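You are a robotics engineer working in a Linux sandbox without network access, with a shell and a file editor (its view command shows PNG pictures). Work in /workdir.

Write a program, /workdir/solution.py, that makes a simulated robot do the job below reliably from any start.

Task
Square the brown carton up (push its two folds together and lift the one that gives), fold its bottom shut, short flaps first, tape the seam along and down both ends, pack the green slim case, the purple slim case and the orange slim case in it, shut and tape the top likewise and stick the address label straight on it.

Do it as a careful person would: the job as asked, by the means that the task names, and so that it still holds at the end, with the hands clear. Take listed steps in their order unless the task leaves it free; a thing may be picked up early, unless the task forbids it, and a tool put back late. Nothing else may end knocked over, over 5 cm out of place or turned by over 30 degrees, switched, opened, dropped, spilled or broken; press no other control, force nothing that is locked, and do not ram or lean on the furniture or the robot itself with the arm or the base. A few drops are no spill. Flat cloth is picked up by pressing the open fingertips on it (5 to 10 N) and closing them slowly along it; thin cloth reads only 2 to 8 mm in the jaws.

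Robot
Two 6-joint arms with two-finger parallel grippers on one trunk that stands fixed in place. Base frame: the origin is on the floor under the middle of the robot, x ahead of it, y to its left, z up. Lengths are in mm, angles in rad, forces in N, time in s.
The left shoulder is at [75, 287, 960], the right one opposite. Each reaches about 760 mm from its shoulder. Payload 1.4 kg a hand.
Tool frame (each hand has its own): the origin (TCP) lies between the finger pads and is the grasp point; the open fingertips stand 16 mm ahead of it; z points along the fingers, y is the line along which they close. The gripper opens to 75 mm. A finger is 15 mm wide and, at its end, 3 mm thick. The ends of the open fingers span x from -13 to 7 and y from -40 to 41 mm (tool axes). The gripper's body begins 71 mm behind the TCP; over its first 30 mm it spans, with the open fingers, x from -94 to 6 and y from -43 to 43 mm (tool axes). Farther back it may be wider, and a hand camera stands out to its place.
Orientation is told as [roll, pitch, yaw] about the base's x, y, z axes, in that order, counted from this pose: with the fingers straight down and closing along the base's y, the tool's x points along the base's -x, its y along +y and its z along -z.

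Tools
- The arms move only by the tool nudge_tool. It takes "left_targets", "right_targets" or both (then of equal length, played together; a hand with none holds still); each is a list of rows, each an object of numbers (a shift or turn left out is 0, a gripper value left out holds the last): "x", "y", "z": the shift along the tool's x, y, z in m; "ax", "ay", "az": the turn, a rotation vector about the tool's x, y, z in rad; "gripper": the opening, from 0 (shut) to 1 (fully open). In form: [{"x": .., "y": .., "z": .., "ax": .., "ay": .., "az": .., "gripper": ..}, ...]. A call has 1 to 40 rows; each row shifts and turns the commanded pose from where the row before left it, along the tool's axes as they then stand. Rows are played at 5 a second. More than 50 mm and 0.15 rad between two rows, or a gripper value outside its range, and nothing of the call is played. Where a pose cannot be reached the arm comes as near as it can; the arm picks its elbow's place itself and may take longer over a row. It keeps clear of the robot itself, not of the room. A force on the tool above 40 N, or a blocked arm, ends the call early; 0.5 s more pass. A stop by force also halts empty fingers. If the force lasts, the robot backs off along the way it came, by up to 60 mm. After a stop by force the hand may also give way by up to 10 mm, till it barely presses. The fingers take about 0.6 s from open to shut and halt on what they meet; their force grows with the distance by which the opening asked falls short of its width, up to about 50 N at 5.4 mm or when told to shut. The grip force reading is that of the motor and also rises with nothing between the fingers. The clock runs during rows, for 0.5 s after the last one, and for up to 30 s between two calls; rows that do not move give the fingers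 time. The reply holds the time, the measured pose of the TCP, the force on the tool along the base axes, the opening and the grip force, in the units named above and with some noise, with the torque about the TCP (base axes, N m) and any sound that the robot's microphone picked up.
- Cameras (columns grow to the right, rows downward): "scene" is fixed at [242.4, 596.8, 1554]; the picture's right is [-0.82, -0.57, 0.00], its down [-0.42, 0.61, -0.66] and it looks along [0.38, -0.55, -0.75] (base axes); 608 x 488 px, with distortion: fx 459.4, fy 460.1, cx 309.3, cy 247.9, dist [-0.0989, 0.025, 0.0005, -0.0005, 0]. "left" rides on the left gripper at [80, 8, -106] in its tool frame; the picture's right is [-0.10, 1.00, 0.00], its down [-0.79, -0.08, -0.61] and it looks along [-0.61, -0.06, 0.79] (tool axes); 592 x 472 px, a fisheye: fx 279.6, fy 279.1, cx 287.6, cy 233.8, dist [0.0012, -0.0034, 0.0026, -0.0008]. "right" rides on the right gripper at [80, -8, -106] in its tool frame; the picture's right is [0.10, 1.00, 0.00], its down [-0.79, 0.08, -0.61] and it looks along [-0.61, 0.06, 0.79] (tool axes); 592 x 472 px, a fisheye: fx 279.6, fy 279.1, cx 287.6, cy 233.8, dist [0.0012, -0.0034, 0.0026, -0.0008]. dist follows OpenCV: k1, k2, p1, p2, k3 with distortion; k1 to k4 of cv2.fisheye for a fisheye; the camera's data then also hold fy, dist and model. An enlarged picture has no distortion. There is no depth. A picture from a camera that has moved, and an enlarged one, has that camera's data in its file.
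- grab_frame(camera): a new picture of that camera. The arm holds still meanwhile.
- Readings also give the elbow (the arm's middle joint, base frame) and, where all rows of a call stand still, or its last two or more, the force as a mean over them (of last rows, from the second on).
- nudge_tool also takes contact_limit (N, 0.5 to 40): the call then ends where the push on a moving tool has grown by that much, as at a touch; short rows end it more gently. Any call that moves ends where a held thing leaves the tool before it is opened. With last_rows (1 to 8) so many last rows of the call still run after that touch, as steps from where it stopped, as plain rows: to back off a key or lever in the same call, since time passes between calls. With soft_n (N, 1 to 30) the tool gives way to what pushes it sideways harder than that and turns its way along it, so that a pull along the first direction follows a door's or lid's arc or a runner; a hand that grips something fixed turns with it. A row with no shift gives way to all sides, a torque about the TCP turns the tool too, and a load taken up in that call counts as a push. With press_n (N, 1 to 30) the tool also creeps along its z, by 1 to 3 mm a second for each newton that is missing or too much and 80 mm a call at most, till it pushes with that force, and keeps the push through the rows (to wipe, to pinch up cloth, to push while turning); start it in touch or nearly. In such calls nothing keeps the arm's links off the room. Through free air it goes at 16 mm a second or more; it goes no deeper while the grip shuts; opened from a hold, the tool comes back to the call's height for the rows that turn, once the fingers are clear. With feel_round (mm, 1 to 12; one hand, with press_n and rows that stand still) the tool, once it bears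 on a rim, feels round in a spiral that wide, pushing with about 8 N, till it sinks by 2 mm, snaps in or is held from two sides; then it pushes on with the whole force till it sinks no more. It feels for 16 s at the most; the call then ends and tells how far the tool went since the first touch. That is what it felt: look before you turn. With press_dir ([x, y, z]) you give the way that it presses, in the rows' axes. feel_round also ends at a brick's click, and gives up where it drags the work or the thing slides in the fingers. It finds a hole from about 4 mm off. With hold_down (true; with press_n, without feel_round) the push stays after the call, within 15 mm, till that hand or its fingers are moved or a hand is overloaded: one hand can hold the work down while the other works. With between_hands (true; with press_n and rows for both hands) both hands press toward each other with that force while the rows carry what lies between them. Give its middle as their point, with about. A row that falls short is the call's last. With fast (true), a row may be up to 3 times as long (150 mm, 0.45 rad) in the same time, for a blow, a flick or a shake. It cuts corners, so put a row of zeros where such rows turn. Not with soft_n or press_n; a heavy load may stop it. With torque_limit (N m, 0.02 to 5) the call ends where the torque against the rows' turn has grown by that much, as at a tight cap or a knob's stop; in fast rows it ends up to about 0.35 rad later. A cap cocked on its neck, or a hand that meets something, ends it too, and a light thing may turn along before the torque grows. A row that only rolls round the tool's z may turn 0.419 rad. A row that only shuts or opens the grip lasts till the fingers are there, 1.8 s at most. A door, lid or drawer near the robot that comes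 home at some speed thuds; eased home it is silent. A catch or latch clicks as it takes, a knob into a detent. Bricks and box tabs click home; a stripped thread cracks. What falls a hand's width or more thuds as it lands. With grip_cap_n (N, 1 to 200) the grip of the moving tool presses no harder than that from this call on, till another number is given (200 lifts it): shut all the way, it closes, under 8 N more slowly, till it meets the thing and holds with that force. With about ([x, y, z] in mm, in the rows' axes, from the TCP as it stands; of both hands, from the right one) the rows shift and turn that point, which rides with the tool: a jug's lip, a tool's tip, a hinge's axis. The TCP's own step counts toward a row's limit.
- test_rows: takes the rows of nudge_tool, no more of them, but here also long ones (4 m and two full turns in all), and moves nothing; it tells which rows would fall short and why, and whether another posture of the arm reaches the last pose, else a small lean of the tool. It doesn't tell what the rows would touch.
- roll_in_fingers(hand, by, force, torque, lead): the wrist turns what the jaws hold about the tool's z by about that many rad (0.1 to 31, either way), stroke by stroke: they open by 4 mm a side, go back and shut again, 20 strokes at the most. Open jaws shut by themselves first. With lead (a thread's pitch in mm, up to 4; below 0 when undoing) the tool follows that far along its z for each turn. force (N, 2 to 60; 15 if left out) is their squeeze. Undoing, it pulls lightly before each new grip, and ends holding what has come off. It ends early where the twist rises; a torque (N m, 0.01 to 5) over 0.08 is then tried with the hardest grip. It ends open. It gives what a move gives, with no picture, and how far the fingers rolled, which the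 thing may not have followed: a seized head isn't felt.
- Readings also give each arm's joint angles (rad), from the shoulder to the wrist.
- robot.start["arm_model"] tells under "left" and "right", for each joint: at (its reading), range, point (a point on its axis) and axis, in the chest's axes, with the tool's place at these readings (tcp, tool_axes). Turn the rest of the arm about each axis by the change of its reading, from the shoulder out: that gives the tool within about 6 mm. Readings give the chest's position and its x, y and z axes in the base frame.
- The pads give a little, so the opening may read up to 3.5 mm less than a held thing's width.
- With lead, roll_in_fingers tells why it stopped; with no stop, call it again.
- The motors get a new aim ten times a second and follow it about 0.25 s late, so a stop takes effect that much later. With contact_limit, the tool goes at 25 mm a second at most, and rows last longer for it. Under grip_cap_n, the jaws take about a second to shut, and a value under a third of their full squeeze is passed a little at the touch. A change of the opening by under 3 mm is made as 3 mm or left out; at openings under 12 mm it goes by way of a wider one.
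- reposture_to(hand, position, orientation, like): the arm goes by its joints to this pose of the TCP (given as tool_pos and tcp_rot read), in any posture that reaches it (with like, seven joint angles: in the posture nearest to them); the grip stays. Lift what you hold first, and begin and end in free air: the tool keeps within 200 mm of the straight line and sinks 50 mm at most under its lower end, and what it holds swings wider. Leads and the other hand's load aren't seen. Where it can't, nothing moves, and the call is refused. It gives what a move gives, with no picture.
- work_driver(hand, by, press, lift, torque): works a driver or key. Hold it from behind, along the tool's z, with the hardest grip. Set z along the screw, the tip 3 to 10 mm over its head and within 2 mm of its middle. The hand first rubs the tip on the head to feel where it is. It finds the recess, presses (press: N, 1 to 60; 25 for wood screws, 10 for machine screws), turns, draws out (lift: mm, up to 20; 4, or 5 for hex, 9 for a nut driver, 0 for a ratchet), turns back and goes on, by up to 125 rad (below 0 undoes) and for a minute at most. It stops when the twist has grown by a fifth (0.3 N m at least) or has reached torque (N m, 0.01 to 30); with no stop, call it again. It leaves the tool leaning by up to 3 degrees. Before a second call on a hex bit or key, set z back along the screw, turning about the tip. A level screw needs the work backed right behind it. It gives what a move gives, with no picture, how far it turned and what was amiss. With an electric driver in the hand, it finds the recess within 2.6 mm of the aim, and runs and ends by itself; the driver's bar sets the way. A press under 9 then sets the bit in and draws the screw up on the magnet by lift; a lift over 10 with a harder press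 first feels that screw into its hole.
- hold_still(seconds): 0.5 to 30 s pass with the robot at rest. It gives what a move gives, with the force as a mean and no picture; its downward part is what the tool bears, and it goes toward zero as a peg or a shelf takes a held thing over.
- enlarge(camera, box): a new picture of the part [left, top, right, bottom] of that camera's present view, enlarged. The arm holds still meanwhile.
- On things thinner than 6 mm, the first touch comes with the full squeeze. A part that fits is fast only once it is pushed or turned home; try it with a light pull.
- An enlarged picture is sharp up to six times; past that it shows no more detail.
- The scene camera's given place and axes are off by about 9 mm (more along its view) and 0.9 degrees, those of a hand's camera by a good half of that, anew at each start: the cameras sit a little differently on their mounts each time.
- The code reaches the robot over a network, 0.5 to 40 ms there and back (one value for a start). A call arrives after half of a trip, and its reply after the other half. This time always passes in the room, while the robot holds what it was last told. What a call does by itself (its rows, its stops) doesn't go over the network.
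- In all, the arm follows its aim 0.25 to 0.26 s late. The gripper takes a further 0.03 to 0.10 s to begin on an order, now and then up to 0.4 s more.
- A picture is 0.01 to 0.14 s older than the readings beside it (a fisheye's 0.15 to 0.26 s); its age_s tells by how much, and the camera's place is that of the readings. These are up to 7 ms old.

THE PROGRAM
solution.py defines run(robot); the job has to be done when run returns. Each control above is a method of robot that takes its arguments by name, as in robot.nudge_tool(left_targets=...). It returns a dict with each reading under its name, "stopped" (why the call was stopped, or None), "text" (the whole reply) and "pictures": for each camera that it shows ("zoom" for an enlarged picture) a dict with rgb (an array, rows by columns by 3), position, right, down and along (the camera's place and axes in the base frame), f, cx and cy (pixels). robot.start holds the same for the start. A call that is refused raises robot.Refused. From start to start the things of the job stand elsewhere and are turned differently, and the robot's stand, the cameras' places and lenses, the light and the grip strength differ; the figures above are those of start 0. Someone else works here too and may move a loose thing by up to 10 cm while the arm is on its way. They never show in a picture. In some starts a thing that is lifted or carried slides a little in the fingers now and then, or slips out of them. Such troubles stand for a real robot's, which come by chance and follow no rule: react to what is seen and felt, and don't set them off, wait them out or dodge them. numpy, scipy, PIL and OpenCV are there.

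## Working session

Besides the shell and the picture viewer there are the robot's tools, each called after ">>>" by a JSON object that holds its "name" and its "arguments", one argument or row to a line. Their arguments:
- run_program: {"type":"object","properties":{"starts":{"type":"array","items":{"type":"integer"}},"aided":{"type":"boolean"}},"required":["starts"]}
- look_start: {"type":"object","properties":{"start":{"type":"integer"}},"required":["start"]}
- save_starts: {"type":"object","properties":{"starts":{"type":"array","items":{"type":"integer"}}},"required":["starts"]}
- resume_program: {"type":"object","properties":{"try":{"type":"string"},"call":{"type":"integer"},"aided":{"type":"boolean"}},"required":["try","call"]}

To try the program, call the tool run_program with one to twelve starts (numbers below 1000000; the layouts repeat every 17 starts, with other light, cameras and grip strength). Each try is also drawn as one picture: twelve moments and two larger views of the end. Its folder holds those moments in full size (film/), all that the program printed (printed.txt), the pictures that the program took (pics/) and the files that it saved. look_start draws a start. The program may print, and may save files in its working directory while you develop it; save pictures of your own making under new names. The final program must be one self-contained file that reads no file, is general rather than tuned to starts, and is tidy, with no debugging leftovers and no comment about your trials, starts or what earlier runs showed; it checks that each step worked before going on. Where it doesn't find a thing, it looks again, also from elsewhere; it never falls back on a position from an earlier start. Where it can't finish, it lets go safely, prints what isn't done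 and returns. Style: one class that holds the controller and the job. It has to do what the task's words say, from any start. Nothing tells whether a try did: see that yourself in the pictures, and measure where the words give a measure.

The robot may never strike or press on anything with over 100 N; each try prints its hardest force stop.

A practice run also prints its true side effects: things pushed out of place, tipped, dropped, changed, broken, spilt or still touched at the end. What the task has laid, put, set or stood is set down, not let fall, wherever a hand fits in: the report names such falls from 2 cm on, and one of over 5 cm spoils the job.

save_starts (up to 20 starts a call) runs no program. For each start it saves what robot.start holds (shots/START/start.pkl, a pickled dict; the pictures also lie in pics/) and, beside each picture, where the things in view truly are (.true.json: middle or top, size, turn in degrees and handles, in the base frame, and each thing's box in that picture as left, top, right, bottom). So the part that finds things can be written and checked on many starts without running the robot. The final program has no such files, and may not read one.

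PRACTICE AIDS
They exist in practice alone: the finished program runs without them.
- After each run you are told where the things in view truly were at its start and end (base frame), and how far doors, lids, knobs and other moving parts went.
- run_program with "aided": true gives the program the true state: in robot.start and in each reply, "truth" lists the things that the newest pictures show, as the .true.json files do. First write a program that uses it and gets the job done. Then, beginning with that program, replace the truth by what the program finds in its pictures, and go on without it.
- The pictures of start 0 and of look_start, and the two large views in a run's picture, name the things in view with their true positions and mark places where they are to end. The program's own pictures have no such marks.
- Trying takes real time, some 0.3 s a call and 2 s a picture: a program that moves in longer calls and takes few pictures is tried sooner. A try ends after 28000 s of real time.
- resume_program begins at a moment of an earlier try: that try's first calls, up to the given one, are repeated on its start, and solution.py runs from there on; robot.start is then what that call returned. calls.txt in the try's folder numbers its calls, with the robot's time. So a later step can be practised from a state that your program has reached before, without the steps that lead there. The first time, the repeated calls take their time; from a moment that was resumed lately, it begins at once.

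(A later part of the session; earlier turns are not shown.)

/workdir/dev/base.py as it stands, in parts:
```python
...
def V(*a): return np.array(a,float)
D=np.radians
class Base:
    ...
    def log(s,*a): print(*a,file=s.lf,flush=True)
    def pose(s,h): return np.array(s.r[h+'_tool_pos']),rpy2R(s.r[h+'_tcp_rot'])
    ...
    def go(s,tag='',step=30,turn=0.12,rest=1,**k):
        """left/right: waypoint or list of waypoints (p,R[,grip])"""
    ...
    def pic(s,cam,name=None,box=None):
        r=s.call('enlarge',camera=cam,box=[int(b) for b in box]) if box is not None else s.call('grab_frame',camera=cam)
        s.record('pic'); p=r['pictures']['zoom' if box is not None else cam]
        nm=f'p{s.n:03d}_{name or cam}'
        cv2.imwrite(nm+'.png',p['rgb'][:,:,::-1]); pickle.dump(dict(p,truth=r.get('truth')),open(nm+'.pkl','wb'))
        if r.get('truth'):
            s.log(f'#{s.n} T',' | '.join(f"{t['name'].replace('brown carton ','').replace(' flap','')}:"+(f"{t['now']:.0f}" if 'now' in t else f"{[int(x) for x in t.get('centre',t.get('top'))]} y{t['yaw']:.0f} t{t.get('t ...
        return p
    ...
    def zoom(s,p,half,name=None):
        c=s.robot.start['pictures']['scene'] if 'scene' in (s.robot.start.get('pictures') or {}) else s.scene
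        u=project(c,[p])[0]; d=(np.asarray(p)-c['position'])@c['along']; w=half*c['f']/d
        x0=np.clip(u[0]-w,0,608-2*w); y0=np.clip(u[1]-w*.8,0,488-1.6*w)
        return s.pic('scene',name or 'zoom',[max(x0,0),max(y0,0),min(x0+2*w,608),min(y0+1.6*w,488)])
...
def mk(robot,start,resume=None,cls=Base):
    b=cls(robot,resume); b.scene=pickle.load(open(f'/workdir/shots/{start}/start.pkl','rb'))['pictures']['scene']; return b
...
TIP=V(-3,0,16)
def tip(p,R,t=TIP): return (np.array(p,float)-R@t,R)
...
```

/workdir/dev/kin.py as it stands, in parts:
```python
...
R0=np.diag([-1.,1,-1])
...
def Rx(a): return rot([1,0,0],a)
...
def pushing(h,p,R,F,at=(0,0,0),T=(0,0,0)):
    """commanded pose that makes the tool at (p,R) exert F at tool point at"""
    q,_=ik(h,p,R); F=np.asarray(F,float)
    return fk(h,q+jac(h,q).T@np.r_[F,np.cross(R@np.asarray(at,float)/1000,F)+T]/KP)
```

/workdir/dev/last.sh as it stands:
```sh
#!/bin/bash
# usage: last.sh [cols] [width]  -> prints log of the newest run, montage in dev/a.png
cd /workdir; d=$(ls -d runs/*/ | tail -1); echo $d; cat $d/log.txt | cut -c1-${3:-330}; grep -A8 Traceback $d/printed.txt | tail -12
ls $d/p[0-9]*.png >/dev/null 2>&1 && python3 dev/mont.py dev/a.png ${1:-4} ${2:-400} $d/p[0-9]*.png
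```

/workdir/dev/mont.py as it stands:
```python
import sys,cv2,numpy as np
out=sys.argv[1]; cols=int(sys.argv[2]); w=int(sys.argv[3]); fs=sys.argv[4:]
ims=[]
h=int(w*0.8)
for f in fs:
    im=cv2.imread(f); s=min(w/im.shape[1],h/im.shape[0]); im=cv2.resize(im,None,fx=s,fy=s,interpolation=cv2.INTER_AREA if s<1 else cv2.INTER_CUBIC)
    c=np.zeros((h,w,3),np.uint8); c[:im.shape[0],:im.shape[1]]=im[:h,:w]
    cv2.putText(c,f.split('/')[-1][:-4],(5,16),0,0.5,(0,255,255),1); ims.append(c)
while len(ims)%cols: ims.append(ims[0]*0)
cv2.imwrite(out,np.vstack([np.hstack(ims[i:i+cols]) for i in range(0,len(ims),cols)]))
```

```bash
cd /workdir; dev/last.sh 5 340
```

```text
runs/014_start4/
#1 t=3.4  l p[430.5 363.  836.7] e[-1.5  0.   2.8] r[ 1.4 -0.2  0.5] F[-4.9 -1.7  0.8] g0.0/39.1
#1 t=3.4  r p[425.7 -67.9 834.8] e[-6.3 -1.4  1.2] r[-1.4  0.5 -0.3] F[-6.  -1.2  0.9] g0.0/38.7
#2 t=5.5  l p[436.5 365.  757. ] e[ 4.5  2.  15.1] r[ 1.1 -0.3  0.4] F[-1.3  0.8  4.8] g0.0/38.8
#2 t=5.5  r p[435.2 -63.8 755.1] e[ 3.2  2.7 13.5] r[-0.5 -0.8 -0.2] F[-0.8  0.1  3.6] g0.0/38.8
#3 t=6.5 settle r p[431.5 -65.7 756.4] e[  0.6   0.7 -11.8] r[-1.  -0.1 -0.2] F[ 5.6  2.1 -2.3] g0.0/38.9
#4 t=7.4 settle r p[430.4 -65.5 763.2] e[ -1.   -1.8 -12.4] r[-1.4 -0.2  0.5] F[ 5.3  1.7 -2.7] g0.0/38.6
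#5 t=8.3 settle r p[429.7 -64.7 763. ] e[-3.7 -2.6  1.3] r[-1.   0.1  0.4] F[-3.  -0.8  1.6] g0.0/39.3
#6 t=9.3 settle r p[431.2 -64.2 763.2] e[-6.4 -0.3  2. ] r[0.3 0.8 0.7] F[-2.4  0.3  0.4] g0.0/39.1
#7 T brown carton:[435, 235, 742] y-90 t0 | left wall:2
#8 t=10.3 settle r p[432.  -61.7 762.7] e[-4.2 -4.3  1.6] r[0.5 0.5 0.3] F[-2.6 -1.1  0.7] g0.0/38.3
#9 t=11.2 settle r p[432.8 -59.1 764.1] e[-0.9 -3.6  2.3] r[ 0.7 -0.6  0.3] F[-4.1 -2.4  0.2] g0.0/38.6
#10 T brown carton:[435, 235, 742] y-90 t0 | left wall:2
#11 t=12.3 settle r p[435.1 -53.  768.4] e[ 2.3 -2.2  7.6] r[ 0.9 -1.1  0.5] F[-4.1 -2.3  1.5] g0.0/39.1
#12 t=13.2 settle r p[431.1 -54.2 765. ] e[ 5.3  0.4 13.3] r[ 0.9 -1.4  0.4] F[ 0.7 -0.4  1.7] g0.0/38.3
#13 T brown carton:[435, 235, 742] y-90 t0 | left wall:2
#14 t=14.2 settle r p[428.1 -51.9 760.3] e[-1.3 -3.1  8.7] r[ 0.6 -0.4  0.4] F[-4.  -3.1  2.7] g0.0/38.4
#15 t=15.2 settle r p[430.3 -50.8 762. ] e[-4.3 -5.   3.9] r[0.4 0.5 0.1] F[-3.5 -3.3  0.6] g0.0/39.2
#16 T brown carton:[435, 235, 742] y-90 t0 | left wall:2
#17 t=17.2 F5 l p[436.2 361.8 757.3] e[10.  21.9  7.9] r[ 3.9 -1.9  0.7] F[4.8 8.9 5.9] g0.0/38.5
#17 t=17.2 F5 r p[430.1 -41.6 764.9] e[  0.3 -10.2  -4.5] r[-2.2  0.5 -0.7] F[ 0.5 -1.4 -0.5] g0.0/38.5
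#18 T brown carton:[435, 244, 742] y-90 t0 | left wall:2
#19 t=19.4 F10 l p[435.8 360.4 757.6] e[14.8 43.3  0.7] r[ 8.5 -3.9  0. ] F[ 4.5 12.3  5.3] g0.0/38.6
#19 t=19.4 F10 r p[429.9 -39.  765.8] e[  0.8 -37.9 -19.2] r[-6.6  1.4 -2.4] F[  0.  -10.4  -1.1] g0.0/38.5
#20 T brown carton:[435, 245, 742] y-90 t0 | left wall:2
#21 t=21.6 F15 l p[435.4 359.  757.8] e[19.6 63.7 -7.8] r[13.1 -6.  -0.7] F[ 4.6 15.4  5.1] g0.0/38.0
#21 t=21.6 F15 r p[429.2 -36.9 766.5] e[  2.4 -58.7 -33. ] r[-11.    2.3  -4.3] F[ -3.8 -15.7  -0.9] g0.0/38.8
#22 T brown carton:[435, 245, 742] y-90 t0 | left wall:2
#23 t=23.6 F20 l p[435.2 357.7 757.9] e[ 24.2  82.9 -17.6] r[17.6 -8.4 -1.7] F[ 5.1 20.9  6.9] g0.0/38.4
#23 t=23.6 F20 r p[429.2 -35.3 767.5] e[  6.8 -78.3 -47.4] r[-15.3   3.1  -6.5] F[ -2.1 -20.7   0.6] g0.0/38.2
#24 T brown carton:[435, 245, 742] y-90 t0 | left wall:2
#25 t=25.4 F24 l p[435.1 356.5 757.9] e[ 27.7  97.3 -26.2] r[ 21.  -10.5  -2.6] F[ 2.8 23.6  5.4] g0.0/38.3
#25 t=25.4 F24 r p[428.9 -34.  768. ] e[ 10.7 -93.2 -60.1] r[-18.8   3.5  -8.3] F[ -1.9 -24.8   0.4] g0.0/37.9
#26 T brown carton:[435, 245, 742] y-90 t0 | left wall:2
#27 T brown carton:[435, 245, 742] y-90 t0 | left wall:2
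```

View /workdir/dev/a.png

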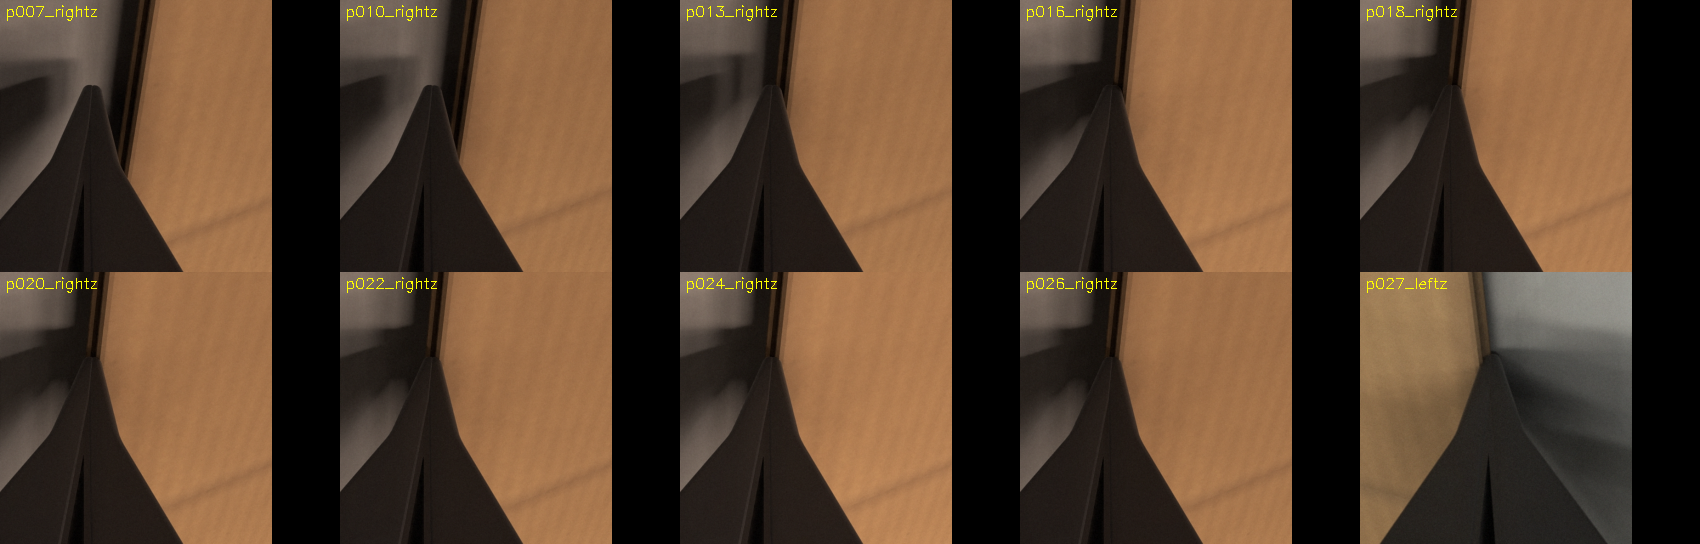

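```bash
cd /workdir; cat > solution.py <<'E'
import sys; sys.path.insert(0,'/workdir/dev')
from base import *
def run(robot):
    b=mk(robot,4,('014_start4',24)); b.keep=lambda n:'left wall' in n or n=='brown carton'
    RL=Rx(D(-30))@R0; RR=Rx(D(32))@R0
    pr=b.pose('right')[0]
    for dz in (5,10,15,20,25,30,40,50):
        b.go(f'z{dz}',right=pushing('right',pr+V(0,0,dz),RR,(0,20,1),TIP),step=8,turn=.03,rest=2)
        b.pic('right')
        if b.truth['brown carton left wall']['now']>10: break
    b.zoom(V(435,150,800),280)
E
```

```text
(no output)
```

>>> {"name": "resume_program", "arguments": {
  "try": "014_start4",
  "call": 24,
  "aided": true
}}

```text
start 4: the program ran to its end; ended at 33 s after 15 calls; force stops 0; side effects: parcel is still touched; parcel back is still touched; picture: runs/015_start4/film.png
truly, at the start (base frame, mm): brown carton middle [435.0, 235.0, 742.0], turned -90.0 degrees; green slim case middle [317.0, -175.0, 759.0], turned -90.0 degrees; brown carton inside top [390.0, 235.0, 828.0], turned -90.0 degrees; purple slim case middle [401.0, -175.0, 759.0], turned -90.0 degrees; orange slim case middle [485.0, -175.0, 759.0], turned -90.0 degrees; address label middle [605.0, -180.0, 815.0], turned -90.0 degrees; brown carton right bottom flap middle [345.0, 40.0, 745.0], turned to -0.0 degrees (shut 90.0, open 0.0); brown carton back bottom flap middle [341.0, 65.0, 752.0], turned to 0.0 degrees (shut 90.0, open 0.0); brown carton back wall middle [435.0, 65.0, 752.0], turned to 178.0 degrees (shut 90.0, open 0.0); brown carton front bottom flap middle [341.0, 235.0, 742.0], turned to 0.0 degrees (shut 90.0, open 0.0); brown carton left bottom flap middle [345.0, 260.0, 749.0], turned to 0.0 degrees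 (shut 90.0, open 0.0); brown carton back top flap middle [529.0, 65.0, 752.0], turned to 0.0 degrees (shut 90.0, open 0.0); brown carton left wall middle [435.0, 260.0, 749.0], turned to 2.0 degrees (shut 90.0, open 0.0); label feeder middle [631.0, -180.0, 777.0], turned -90.0 degrees; brown carton front top flap middle [529.0, 235.0, 742.0], turned to 0.0 degrees (shut 90.0, open 0.0); brown carton left top flap middle [525.0, 260.0, 749.0], turned to 0.0 degrees (shut 90.0, open 0.0)
truly, at the end (base frame, mm): brown carton middle [434.0, 245.0, 742.0], turned -90.0 degrees; green slim case middle [317.0, -175.0, 759.0], turned -90.0 degrees; brown carton inside top [390.0, 245.0, 828.0], turned -90.0 degrees; purple slim case middle [401.0, -175.0, 759.0], turned -90.0 degrees; orange slim case middle [485.0, -175.0, 759.0], turned -90.0 degrees; address label middle [605.0, -180.0, 815.0], turned -90.0 degrees; brown carton left wall middle [434.0, 273.0, 766.0], turned to 13.7 degrees (shut 90.0, open 0.0); brown carton right wall middle [434.0, 52.0, 762.0], turned to 13.7 degrees (shut 90.0, open 0.0); brown carton back wall middle [434.0, 80.0, 786.0], turned to 166.3 degrees (shut 90.0, open 0.0); brown carton left top flap middle [524.0, 273.0, 766.0], turned to 0.0 degrees (shut 90.0, open 0.0); brown carton left bottom flap middle [344.0, 273.0, 766.0], turned to 0.0 degrees (shut 90.0, open 0.0); brown carton right bottom flap middle [344.0, 52.0, 762.0], turned to -0.0 degrees (shut 90.0, open 0.0); brown carton right top flap middle [524.0, 52.0, 762.0], turned to -0.0 degrees (shut 90.0, open 0.0); red tape gun middle [469.0, 484.0, 769.0], turned 10.0 degrees; brown carton back bottom flap middle [340.0, 80.0, 786.0], turned to 0.0 degrees (shut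 90.0, open 0.0); brown carton front top flap middle [528.0, 245.0, 742.0], turned to 0.0 degrees (shut 90.0, open 0.0)
truly, parts that move: brown carton right bottom flap turns from 90 (shut) to 0 (open) degrees: -0 at the start, -0 to -0 on the way, -0 at the end; brown carton back bottom flap turns from 90 (shut) to 0 (open) degrees: 0 at the start, 0 to 0 on the way, 0 at the end; brown carton back wall turns from 90 (shut) to 0 (open) degrees: 178 at the start, 166.3 to 178 on the way, 166.3 at the end; brown carton front bottom flap turns from 90 (shut) to 0 (open) degrees: 0 at the start, 0 to 0 on the way, 0 at the end; brown carton left bottom flap turns from 90 (shut) to 0 (open) degrees: 0 at the start, 0 to 0 on the way, 0 at the end; brown carton back top flap turns from 90 (shut) to 0 (open) degrees: 0 at the start, 0 to 0 on the way, 0 at the end; brown carton left wall turns from 90 (shut) to 0 (open) degrees: 2 at the start, 2 to 13.7 on the way, 13.7 at the end; brown carton front top flap turns from 90 (shut) to 0 (open) degrees: 0 at the start, 0 to 0 on the way, 0 at the end
```

```bash
cd /workdir; dev/last.sh 5 340
```

```text
runs/015_start4/
#25 t=25.1 z5 r p[429.2 -34.9 768.4] e[  5.9 -82.7 -61.6] r[-16.7   3.5  -7. ] F[ -2.1 -21.6  -1. ] g0.0/38.5
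#26 T brown carton:[435, 245, 742] y-90 t0 | left wall:2
#27 t=26.3 z10 r p[428.8 -35.  768.9] e[  5.8 -82.6 -65.8] r[-16.8   3.7  -7. ] F[ -0.3 -20.8  -2.1] g0.0/38.5
#28 T brown carton:[435, 245, 742] y-90 t0 | left wall:2
#29 t=27.5 z15 r p[428.1 -35.2 770. ] e[  5.5 -82.7 -69.5] r[-17.    3.9  -7.1] F[ -0.7 -19.3  -2.9] g0.0/38.3
#30 T brown carton:[434, 245, 742] y-90 t0 | left wall:3
#31 t=28.7 z20 r p[427.8 -34.5 777. ] e[  5.5 -81.8 -67.3] r[-16.8   4.   -7.2] F[  1.1 -20.5  -2.3] g0.0/38.1
#32 T brown carton:[434, 245, 742] y-90 t0 | left wall:5
#33 t=29.9 z25 r p[427.8 -34.3 781.6] e[  5.8 -81.4 -67.4] r[-16.8   4.   -7.2] F[ -0.6 -20.3  -3.4] g0.0/38.0
#34 T brown carton:[434, 245, 742] y-90 t0 | left wall:7
#35 t=31.1 z30 r p[427.7 -33.8 787.7] e[  6.  -80.7 -66.1] r[-16.8   3.9  -7.1] F[ -0.7 -19.7  -2.6] g0.0/38.9
#36 T brown carton:[434, 245, 742] y-90 t0 | left wall:9
#37 t=32.5 z40 r p[428.2 -31.1 801.8] e[  7.2 -77.7 -61.5] r[-16.5   3.5  -7.1] F[ -1.3 -18.8  -0.1] g0.0/38.1
#38 T brown carton:[434, 245, 742] y-90 t0 | left wall:14
#39 T brown carton:[434, 245, 742] y-90 t0 | left wall:14
```

```bash
cd /workdir; ls; cat dev/base.py; cat dev/kin.py; cat solution.py; cat dev/last.sh
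```

```text
dev
pics
runs
shots
solution.py
start0
import numpy as np, pickle, os, sys, json, cv2
from kin import *
np.set_printoptions(precision=1,suppress=True,linewidth=170)
H=('left','right')
def V(*a): return np.array(a,float)
D=np.radians
class Base:
    def __init__(s,robot,resume=None):
        s.robot=robot; s.r={}; s.n=0; s.hist=[]; s.lf=open('log.txt','w'); s.truth={}
        s.r.update(robot.start)
        if resume:
            t,c=resume
            for e in pickle.load(open(f'/workdir/runs/{t}/hist.pkl','rb')):
                if e['n']<=c: s.r={**s.r,**e['r']}; s.cmd=dict(e['cmd']); s.hist.append(e)
            s.n=c
        else:
            s.cmd={h:s.pose(h) for h in H}
        s.note_truth(robot.start)
    def note_truth(s,r):
        for t in r.get('truth') or []: s.truth[t['name']]=t
    def log(s,*a): print(*a,file=s.lf,flush=True)
    def pose(s,h): return np.array(s.r[h+'_tool_pos']),rpy2R(s.r[h+'_tcp_rot'])
    def call(s,name,**k):
        r=getattr(s.robot,name)(**k); s.n+=1
        s.r.update({a:b for a,b in r.items() if a not in('pictures',)}); s.note_truth(r)
        s.last=r
        return r
    def record(s,tag=''):
        s.hist.append(dict(n=s.n,tag=tag,cmd=dict(s.cmd),r={a:b for a,b in s.r.items() if a not in('pictures','arm_model')}))
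        pickle.dump(s.hist,open('hist.pkl','wb'))
    def show(s,tag,hands):
        for h in hands:
            p,R=s.pose(h); c,C=s.cmd[h]
            s.log(f"#{s.n} t={s.r['clock']} {tag} {h[0]} p{p} e{p-c} r{np.degrees(rv(R@C.T))} F{np.array(s.r[h+'_force'])} g{s.r[h+'_grip_width']}/{s.r[h+'_grip_force']}")
        for l in s.last['text'].split('\n'):
            if not l.startswith(('clock','left_','right_','chest','left joints','right joints')): s.log('     >>',l[:260])
    def play(s,tag='',**k):
        """left/right: list of (p,R,grip or None), one per row"""
        paths={h:k.pop(h) for h in H if h in k}; paths={h:v for h,v in paths.items() if v}
        n=max(len(v) for v in paths.values())
        for h in paths: paths[h]=list(paths[h])+[paths[h][-1]]*(n-len(paths[h]))
        for i0 in range(0,n,40):
            args={}
            for h,v in paths.items():
                p,R=s.cmd[h]; rows=[]
                for w in v[i0:i0+40]:
                    d=R.T@(w[0]-p)/1000; a=rv(R.T@w[1])
                    row=dict(zip(('x','y','z','ax','ay','az'),map(float,np.r_[d,a])))
                    if len(w)>2 and w[2] is not None: row['gripper']=float(np.clip(w[2]/75,0,1))
                    rows.append(row); p,R=w[0],w[1]
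                args[h+'_targets']=rows
            r=s.call('nudge_tool',**args,**k)
            free=not(r['stopped'] or 'press_n' in k or 'soft_n' in k)
            for h,v in paths.items():
                w=v[min(i0+40,n)-1]
                s.cmd[h]=(np.array(w[0]),w[1]) if free else s.resync(h,v[i0:i0+40])
            s.record(tag); s.show(tag,paths)
            if r['stopped']: return r
        return r
    def resync(s,h,v):
        p,R=s.pose(h)
        pts=[s.cmd[h]]+[w[:2] for w in v]; best=(1e9,None)
        for a,b in zip(pts,pts[1:]):
            d=b[0]-a[0]; t=np.clip((p-a[0])@d/max(d@d,1e-9),0,1); c=a[0]+t*d
            if np.linalg.norm(p-c)<best[0]: best=(np.linalg.norm(p-c),(c,a[1]@Ro.from_rotvec(t*rv(a[1].T@b[1])).as_matrix()))
        return best[1] if best[0]<8 else (p,best[1][1])
    def seg(s,a,b,step=30,turn=0.12,n=None):
        d=b[0]-a[0]; w=rv(a[1].T@b[1])
        n=n or max(1,int(np.ceil(max(np.linalg.norm(d)/step,np.linalg.norm(w)/turn))))
        g=b[2] if len(b)>2 else None
        return [(a[0]+d*i/n,a[1]@Ro.from_rotvec(w*i/n).as_matrix(),g) for i in range(1,n+1)]
    def go(s,tag='',step=30,turn=0.12,rest=1,**k):
        """left/right: waypoint or list of waypoints (p,R[,grip])"""
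        W={h:(k.pop(h)) for h in H if h in k}
        W={h:([v] if isinstance(v,tuple) else v) for h,v in W.items()}
        m=max(map(len,W.values())); cur={h:s.cmd[h] for h in W}; P={h:[] for h in W}
        for i in range(m):
            nx={}
            for h,v in W.items():
                w=v[min(i,len(v)-1)]
                nx[h]=(cur[h][0] if w[0] is None else np.array(w[0],float),cur[h][1] if w[1] is None else w[1],w[2] if len(w)>2 else None)
            n=max(len(s.seg(cur[h],nx[h],step,turn)) for h in W)
            for h in W: P[h]+=s.seg(cur[h],nx[h],n=n); cur[h]=nx[h]
        for h in W:
            mg=min(ik(h,w[0],w[1])[1] for w in P[h])
            if mg<0: s.log('   !! margin',h,round(mg,2),np.round(ik(h,*min(P[h],key=lambda w:ik(h,w[0],w[1])[1])[:2])[0],2).tolist())
            P[h]+=[P[h][-1]]*rest
        return s.play(tag,**P,**k)
    def grip(s,h,w,rows=3,**k): return s.play('grip',**{h:[(*s.cmd[h],w)]*rows},**k)
    def by(s,h,d,tag='by',**k): return s.go(tag,**{h:(s.cmd[h][0]+d,None)},**k)
    def jump(s,h,p,R,**k):
        r=s.call('reposture_to',hand=h,position=[float(a) for a in p],orientation=[float(a) for a in R2rpy(R)],**k)
        s.cmd[h]=(np.array(p,float),R); s.record('jump'); s.show('jump',[h]); return r
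    def wait(s,t):
        s.call('hold_still',seconds=t); s.record('wait'); s.show('wait',H)
    def pic(s,cam,name=None,box=None):
        r=s.call('enlarge',camera=cam,box=[int(b) for b in box]) if box is not None else s.call('grab_frame',camera=cam)
        s.record('pic'); p=r['pictures']['zoom' if box is not None else cam]
        nm=f'p{s.n:03d}_{name or cam}'
        cv2.imwrite(nm+'.png',p['rgb'][:,:,::-1]); pickle.dump(dict(p,truth=r.get('truth')),open(nm+'.pkl','wb'))
        if r.get('truth'):
            s.log(f'#{s.n} T',' | '.join(f"{t['name'].replace('brown carton ','').replace(' flap','')}:"+(f"{t['now']:.0f}" if 'now' in t else f"{[int(x) for x in t.get('centre',t.get('top'))]} y{t['yaw']:.0f} t{t.get('tilt')}") for t in r['truth'] if s.keep(t['name'])))
        return p
    def keep(s,n): return 'carton' in n or 'gun' in n
    def zoom(s,p,half,name=None):
        c=s.robot.start['pictures']['scene'] if 'scene' in (s.robot.start.get('pictures') or {}) else s.scene
        u=project(c,[p])[0]; d=(np.asarray(p)-c['position'])@c['along']; w=half*c['f']/d
        x0=np.clip(u[0]-w,0,608-2*w); y0=np.clip(u[1]-w*.8,0,488-1.6*w)
        return s.pic('scene',name or 'zoom',[max(x0,0),max(y0,0),min(x0+2*w,608),min(y0+1.6*w,488)])
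def project(c,P):
    P=np.asarray(P,float)-c['position']; x=P@c['right'];y=P@c['down'];z=P@c['along']
    m=c.get('model')
    if m=='fisheye':
        r=np.hypot(x,y)+1e-9; t=np.arctan2(r,z); k=c['dist']; td=t*(1+k[0]*t**2+k[1]*t**4+k[2]*t**6+k[3]*t**8); x,y=x/r*td,y/r*td
    else:
        x,y=x/z,y/z
        if m:
            k=c['dist']; r2=x*x+y*y; f=1+k[0]*r2+k[1]*r2**2+k[4]*r2**3
            x,y=x*f+2*k[2]*x*y+k[3]*(r2+2*x*x),y*f+k[2]*(r2+2*y*y)+2*k[3]*x*y
    return np.stack([c['f']*x+c['cx'],c.get('fy',c['f'])*y+c['cy']],-1)
def rays(c,U):
    U=np.asarray(U,float).reshape(-1,2); x=(U[:,0]-c['cx'])/c['f']; y=(U[:,1]-c['cy'])/c.get('fy',c['f']); m=c.get('model')
    if m=='fisheye':
        td=np.hypot(x,y)+1e-9; t=td.copy(); k=c['dist']
        for _ in range(6): t=td/(1+k[0]*t**2+k[1]*t**4+k[2]*t**6+k[3]*t**8)
        d=np.c_[x/td*np.sin(t),y/td*np.sin(t),np.cos(t)]
    else:
        if m: x,y=cv2.undistortPoints(np.c_[x,y][:,None],np.eye(3),np.array(c['dist']))[:,0].T
        d=np.c_[x,y,np.ones_like(x)]
    d=d@np.array([c['right'],c['down'],c['along']]); return d/np.linalg.norm(d,axis=1)[:,None]
def onz(c,U,z):
    d=rays(c,U); return c['position']+d*((z-c['position'][2])/d[:,2])[:,None]
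def mk(robot,start,resume=None,cls=Base):
    b=cls(robot,resume); b.scene=pickle.load(open(f'/workdir/shots/{start}/start.pkl','rb'))['pictures']['scene']; return b
def hz(b,h,P,half,name=None):
    """enlarge hand camera round a point"""
    p,R=b.pose(h); s=SG[h]
    c=dict(position=p+R@V(80,8*s,-106),right=R@V(-.1*s,1,0),down=R@V(-.79,-.08*s,-.61),along=R@V(-.61,-.06*s,.79),f=279.6,cx=287.6,cy=233.8,model='fisheye',dist=[0,0,0,0])
    u=project(c,[P])[0]; x0=np.clip(u[0]-half,0,592-2*half); y0=np.clip(u[1]-half*.8,0,472-1.6*half)
    return b.pic(h,name or h+'z',[x0,y0,x0+2*half,y0+1.6*half])
TIP=V(-3,0,16)
def tip(p,R,t=TIP): return (np.array(p,float)-R@t,R)
DB=np.array([.007,.022,.013,.015,.01,.016])
def settle(b,h,p,R,tol=1.5,n=6):
    """bring the read pose onto (p,R)"""
    qd,_=ik(h,p,R)
    for i in range(n):
        pm,Rm=b.pose(h)
        if np.linalg.norm(pm-p)<tol and np.linalg.norm(rv(Rm@R.T))<0.012: break
        q,_=ik(h,pm,Rm); qc,_=ik(h,*b.cmd[h]); e=qd-q; lead=qc-q
        lead=np.where(np.abs(e)<0.0015,lead*0.7,np.where(lead*e>0,lead,np.sign(e)*DB*0.6))
        b.go('settle',**{h:fk(h,qd+lead)},rest=1)
import numpy as np
from scipy.spatial.transform import Rotation as Ro
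PI=np.pi
R0=np.diag([-1.,1,-1])
LO=np.array([-2.583,-1.536,0.035,-1.536,0.035,-2.059]);HI=np.array([3.019,2.059,3.054,1.536,3.107,2.059])
SG={'left':1,'right':-1}
def rot(axis,a):
    axis=np.asarray(axis,float); return Ro.from_rotvec(axis/np.linalg.norm(axis)*a).as_matrix()
def Rx(a): return rot([1,0,0],a)
def Ry(a): return rot([0,1,0],a)
def Rz(a): return rot([0,0,1],a)
def rv(R): return Ro.from_matrix(R).as_rotvec()
def rpy2R(r): return Ro.from_euler('xyz',r).as_matrix()@R0
def R2rpy(R): return Ro.from_matrix(R@R0).as_euler('xyz')
def unit(v): v=np.asarray(v,float); return v/np.linalg.norm(v)
def frame(z,y=None,x=None):
    z=unit(z)
    if y is not None:
        y=unit(np.asarray(y,float)-z*np.dot(y,z)); x=np.cross(y,z)
    else:
        x=unit(np.asarray(x,float)-z*np.dot(x,z)); y=np.cross(z,x)
    return np.c_[x,y,z]
def chain(h,q):
    s=SG[h]; b=np.array([60,300*s,960.])
    A=Rz(-s*q[0]); p2=b+A@[20,0,0]
    B=A@Ry(q[1]); p3=p2+B@[0,0,264]
    C=B@Ry(q[2]); p4=p3+C@[-60,0,245]
    D=C@Ry(q[3]); p5=p4+D@[0,0,74]
    E=D@Rx(-s*(q[4]-PI/2))
    F=E@Rz(-s*q[5])
    p=p5+F@[44,0,166.3]
    return [b,p2,p3,p4,p5,p5],[np.array([0,0,-s]),A[:,1],A[:,1],A[:,1],-s*D[:,0],-s*E[:,2]],p,F
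def fk(h,q): return chain(h,q)[2:]
def jac(h,q):
    P,A,p,_=chain(h,q)
    return np.array([np.r_[np.cross(a,(p-o)/1000),a] for o,a in zip(P,A)]).T
def ik(h,p,R):
    """joint angles and margin to limits (rad; reach counted as well)"""
    s=SG[h]; w=np.asarray(p)-R@[44,0,166.3]-[60,300*s,960]
    yaw=np.arctan2(w[1],w[0]); M=Rz(-yaw)@R; z=M[:,2]
    pitch=np.arctan2(z[0],z[2])
    if pitch<-0.5: pitch+=2*PI
    side=-np.arcsin(np.clip(z[1],-1,1))
    N=Rx(-side)@Ry(-pitch)@M; roll=np.arctan2(N[1,0],N[0,0])
    r=np.hypot(w[0],w[1])-20-74*np.sin(pitch); zz=w[2]-74*np.cos(pitch)
    L=np.hypot(60,245); d=np.hypot(r,zz)
    c=(d*d-264**2-L*L)/(2*264*L)
    e=np.arccos(np.clip(c,-1,1))
    q2=np.arctan2(r,zz)-np.arctan2(L*np.sin(e),264+L*np.cos(e)); q3=e+np.arctan2(60,245)
    q=np.array([-s*yaw,q2,q3,pitch-q2-q3,PI/2-s*side,-s*roll])
    return q,min((q-LO).min(),(HI-q).min(),(264+L-d)/100)
def q6(j): j=list(j); return np.array(j[:2]+j[3:])
if __name__=='__main__':
    import pickle
    for s in (0,3,8):
        d=pickle.load(open(f'/workdir/shots/{s}/start.pkl','rb'))
        for h in SG:
            q=q6(d[h+'_joint angles']); p,R=fk(h,q)
            print(p-d[h+'_tool_pos'],rv(R@rpy2R(d[h+'_tcp_rot']).T),np.abs(ik(h,p,R)[0]-q).max())
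    rng=np.random.default_rng(0)
    for h in SG:
        q=np.array([.3,.5,1.4,.6,.7,1.1]); p,R=fk(h,q); print(ik(h,p,R))
        J=jac(h,q)
        for i in range(6):
            dq=np.zeros(6);dq[i]=1e-5;p1,R1=fk(h,q+dq); assert np.allclose(np.r_[(p1-p)/1000,rv(R1@R.T)]/1e-5,J[:,i],atol=1e-3),i
KP=np.array([80,80,80,10,10,10.])
def pushing(h,p,R,F,at=(0,0,0),T=(0,0,0)):
    """commanded pose that makes the tool at (p,R) exert F at tool point at"""
    q,_=ik(h,p,R); F=np.asarray(F,float)
    return fk(h,q+jac(h,q).T@np.r_[F,np.cross(R@np.asarray(at,float)/1000,F)+T]/KP)
import sys; sys.path.insert(0,'/workdir/dev')
from base import *
def run(robot):
    b=mk(robot,4,('014_start4',24)); b.keep=lambda n:'left wall' in n or n=='brown carton'
    RL=Rx(D(-30))@R0; RR=Rx(D(32))@R0
    pr=b.pose('right')[0]
    for dz in (5,10,15,20,25,30,40,50):
        b.go(f'z{dz}',right=pushing('right',pr+V(0,0,dz),RR,(0,20,1),TIP),step=8,turn=.03,rest=2)
        b.pic('right')
        if b.truth['brown carton left wall']['now']>10: break
    b.zoom(V(435,150,800),280)
#!/bin/bash
# usage: last.sh [cols] [width]  -> prints log of the newest run, montage in dev/a.png
cd /workdir; d=$(ls -d runs/*/ | tail -1); echo $d; cat $d/log.txt | cut -c1-${3:-330}; grep -A8 Traceback $d/printed.txt | tail -12
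ls $d/p[0-9]*.png >/dev/null 2>&1 && python3 dev/mont.py dev/a.png ${1:-4} ${2:-400} $d/p[0-9]*.png
```

View /workdir/start0/pics/000_scene.png

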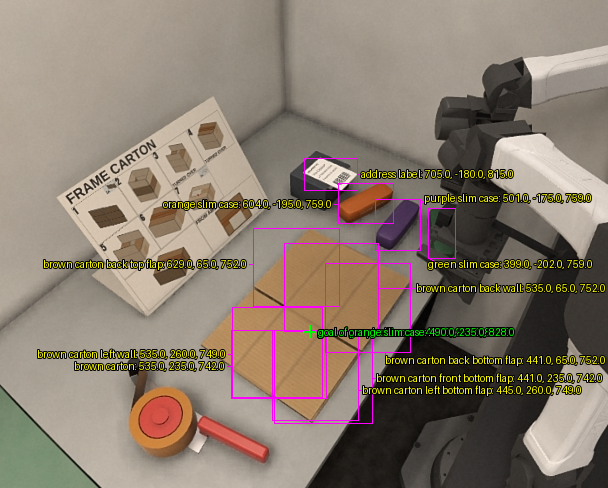

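```bash
cd /workdir; tail -12 runs/015_start4/log.txt | cut -c1-250; python3 - <<'E'
import pickle,json
d=json.load(open('/workdir/shots/4/pics/000_scene.true.json'))
for t in (d if isinstance(d,list) else d.get('things',d)): print(t)
E
cat > solution.py <<'E'
import sys; sys.path.insert(0,'/workdir/dev')
from base import *
def run(robot):
    b=mk(robot,4,('015_start4',39)); b.keep=lambda n:'left wall' in n or n=='brown carton'
    RL=Rx(D(-30))@R0; RR=Rx(D(32))@R0
    pl=b.pose('left')[0]
    p,R=b.pose('right'); t=p+R@TIP
    B=V(t[0],130,744); v=t-B; r=np.linalg.norm(v); a0=np.arctan2(v[2],-v[1])
    b.log('r',r,np.degrees(a0))
    for a,f in ((20,14),(30,8),(45,5),(60,4),(75,4),(90,4),(100,4)):
        u=V(0,-np.cos(D(a)),np.sin(D(a))); n=V(0,np.sin(D(a)),np.cos(D(a)))
        Rr=Rx(D(32+min(a-14,30)))@R0
        b.go(f'a{a}',right=pushing('right',*tip(B+r*u,Rr),-f*u+2*n,TIP),left=pushing('left',pl,RL,(0,-f,-4),TIP),step=10,turn=.05,rest=2)
        b.zoom(V(435,170,820),260)
E
```

```text
#28 T brown carton:[435, 245, 742] y-90 t0 | left wall:2
#29 t=27.5 z15 r p[428.1 -35.2 770. ] e[  5.5 -82.7 -69.5] r[-17.    3.9  -7.1] F[ -0.7 -19.3  -2.9] g0.0/38.3
#30 T brown carton:[434, 245, 742] y-90 t0 | left wall:3
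#31 t=28.7 z20 r p[427.8 -34.5 777. ] e[  5.5 -81.8 -67.3] r[-16.8   4.   -7.2] F[  1.1 -20.5  -2.3] g0.0/38.1
#32 T brown carton:[434, 245, 742] y-90 t0 | left wall:5
#33 t=29.9 z25 r p[427.8 -34.3 781.6] e[  5.8 -81.4 -67.4] r[-16.8   4.   -7.2] F[ -0.6 -20.3  -3.4] g0.0/38.0
#34 T brown carton:[434, 245, 742] y-90 t0 | left wall:7
#35 t=31.1 z30 r p[427.7 -33.8 787.7] e[  6.  -80.7 -66.1] r[-16.8   3.9  -7.1] F[ -0.7 -19.7  -2.6] g0.0/38.9
#36 T brown carton:[434, 245, 742] y-90 t0 | left wall:9
#37 t=32.5 z40 r p[428.2 -31.1 801.8] e[  7.2 -77.7 -61.5] r[-16.5   3.5  -7.1] F[ -1.3 -18.8  -0.1] g0.0/38.1
#38 T brown carton:[434, 245, 742] y-90 t0 | left wall:14
#39 T brown carton:[434, 245, 742] y-90 t0 | left wall:14
{'name': 'brown carton', 'centre': [435.0, 235.0, 742.0], 'size': [220.0, 101.0, 4.0], 'yaw': -90.0, 'tilt': 0, 'foot_top_z': [740.0, 743.0], 'box': [241, 329, 331, 403]}
{'name': 'green slim case', 'centre': [317.0, -175.0, 759.0], 'size': [154.0, 52.0, 38.0], 'yaw': -90.0, 'tilt': 0, 'foot_top_z': [740.0, 778.0]}
{'name': 'brown carton inside', 'top': [390.0, 235.0, 828.0], 'size': [208.0, 158.0], 'yaw': -90.0}
{'name': 'purple slim case', 'centre': [401.0, -175.0, 759.0], 'size': [154.0, 52.0, 38.0], 'yaw': -90.0, 'tilt': 0, 'foot_top_z': [740.0, 778.0], 'box': [370, 207, 404, 242]}
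{'name': 'orange slim case', 'centre': [485.0, -175.0, 759.0], 'size': [154.0, 52.0, 38.0], 'yaw': -90.0, 'tilt': 0, 'foot_top_z': [740.0, 778.0], 'box': [339, 179, 379, 230]}
{'name': 'address label', 'centre': [605.0, -180.0, 815.0], 'size': [76.0, 114.0, 0.0], 'yaw': -90.0, 'tilt': 0, 'foot_top_z': [814.0, 816.0], 'box': [292, 154, 345, 186]}
{'name': 'brown carton right bottom flap', 'centre': [345.0, 40.0, 745.0], 'handles': [[310.0, 67.0, 744.0]], 'moves': 'turns', 'axis': [0.0, 1.0, -0.03], 'pivot': [388.0, 40.0, 745.0], 'now': -0.0, 'shut_open': [90.0, 0.0]}
{'name': 'brown carton back bottom flap', 'centre': [341.0, 65.0, 752.0], 'handles': [[306.0, 29.0, 752.0]], 'moves': 'turns', 'axis': [0.0, -1.0, 0.0], 'pivot': [384.0, 65.0, 752.0], 'now': 0.0, 'shut_open': [90.0, 0.0], 'box': [332, 256, 410, 347]}
{'name': 'brown carton back wall', 'centre': [435.0, 65.0, 752.0], 'moves': 'turns', 'axis': [-1.0, 0.0, 0.0], 'pivot': [435.0, -45.0, 750.0], 'now': 178.0, 'shut_open': [90.0, 0.0], 'box': [287, 238, 376, 329]}
{'name': 'brown carton front bottom flap', 'centre': [341.0, 235.0, 742.0], 'handles': [[306.0, 271.0, 742.0]], 'moves': 'turns', 'axis': [0.0, 1.0, 0.0], 'pivot': [384.0, 235.0, 742.0], 'now': 0.0, 'shut_open': [90.0, 0.0], 'box': [289, 328, 379, 424]}
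{'name': 'brown carton left bottom flap', 'centre': [345.0, 260.0, 749.0], 'handles': [[310.0, 233.0, 750.0]], 'moves': 'turns', 'axis': [0.0, -1.0, 0.03], 'pivot': [388.0, 260.0, 749.0], 'now': 0.0, 'shut_open': [90.0, 0.0], 'box': [287, 329, 368, 422]}
{'name': 'brown carton back top flap', 'centre': [529.0, 65.0, 752.0], 'handles': [[564.0, 65.0, 752.0]], 'moves': 'turns', 'axis': [0.0, 1.0, 0.0], 'pivot': [486.0, 65.0, 752.0], 'now': 0.0, 'shut_open': [90.0, 0.0], 'box': [254, 226, 335, 307]}
{'name': 'brown carton left wall', 'centre': [435.0, 260.0, 749.0], 'moves': 'turns', 'axis': [-1.0, 0.0, 0.0], 'pivot': [435.0, 175.0, 750.0], 'now': 2.0, 'shut_open': [90.0, 0.0], 'box': [243, 309, 329, 402]}
{'name': 'label feeder', 'centre': [631.0, -180.0, 777.0], 'size': [120.0, 118.0, 75.0], 'yaw': -90.0, 'tilt': 0, 'foot_top_z': [740.0, 815.0], 'box': [278, 148, 339, 208]}
{'name': 'brown carton front top flap', 'centre': [529.0, 235.0, 742.0], 'handles': [[564.0, 235.0, 742.0]], 'moves': 'turns', 'axis': [0.0, -1.0, 0.0], 'pivot': [486.0, 235.0, 742.0], 'now': 0.0, 'shut_open': [90.0, 0.0], 'box': [206, 292, 288, 376]}
{'name': 'brown carton left top flap', 'centre': [525.0, 260.0, 749.0], 'handles': [[560.0, 260.0, 749.0]], 'moves': 'turns', 'axis': [0.0, 1.0, -0.03], 'pivot': [482.0, 260.0, 749.0], 'now': 0.0, 'shut_open': [90.0, 0.0], 'box': [207, 292, 288, 376]}
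```

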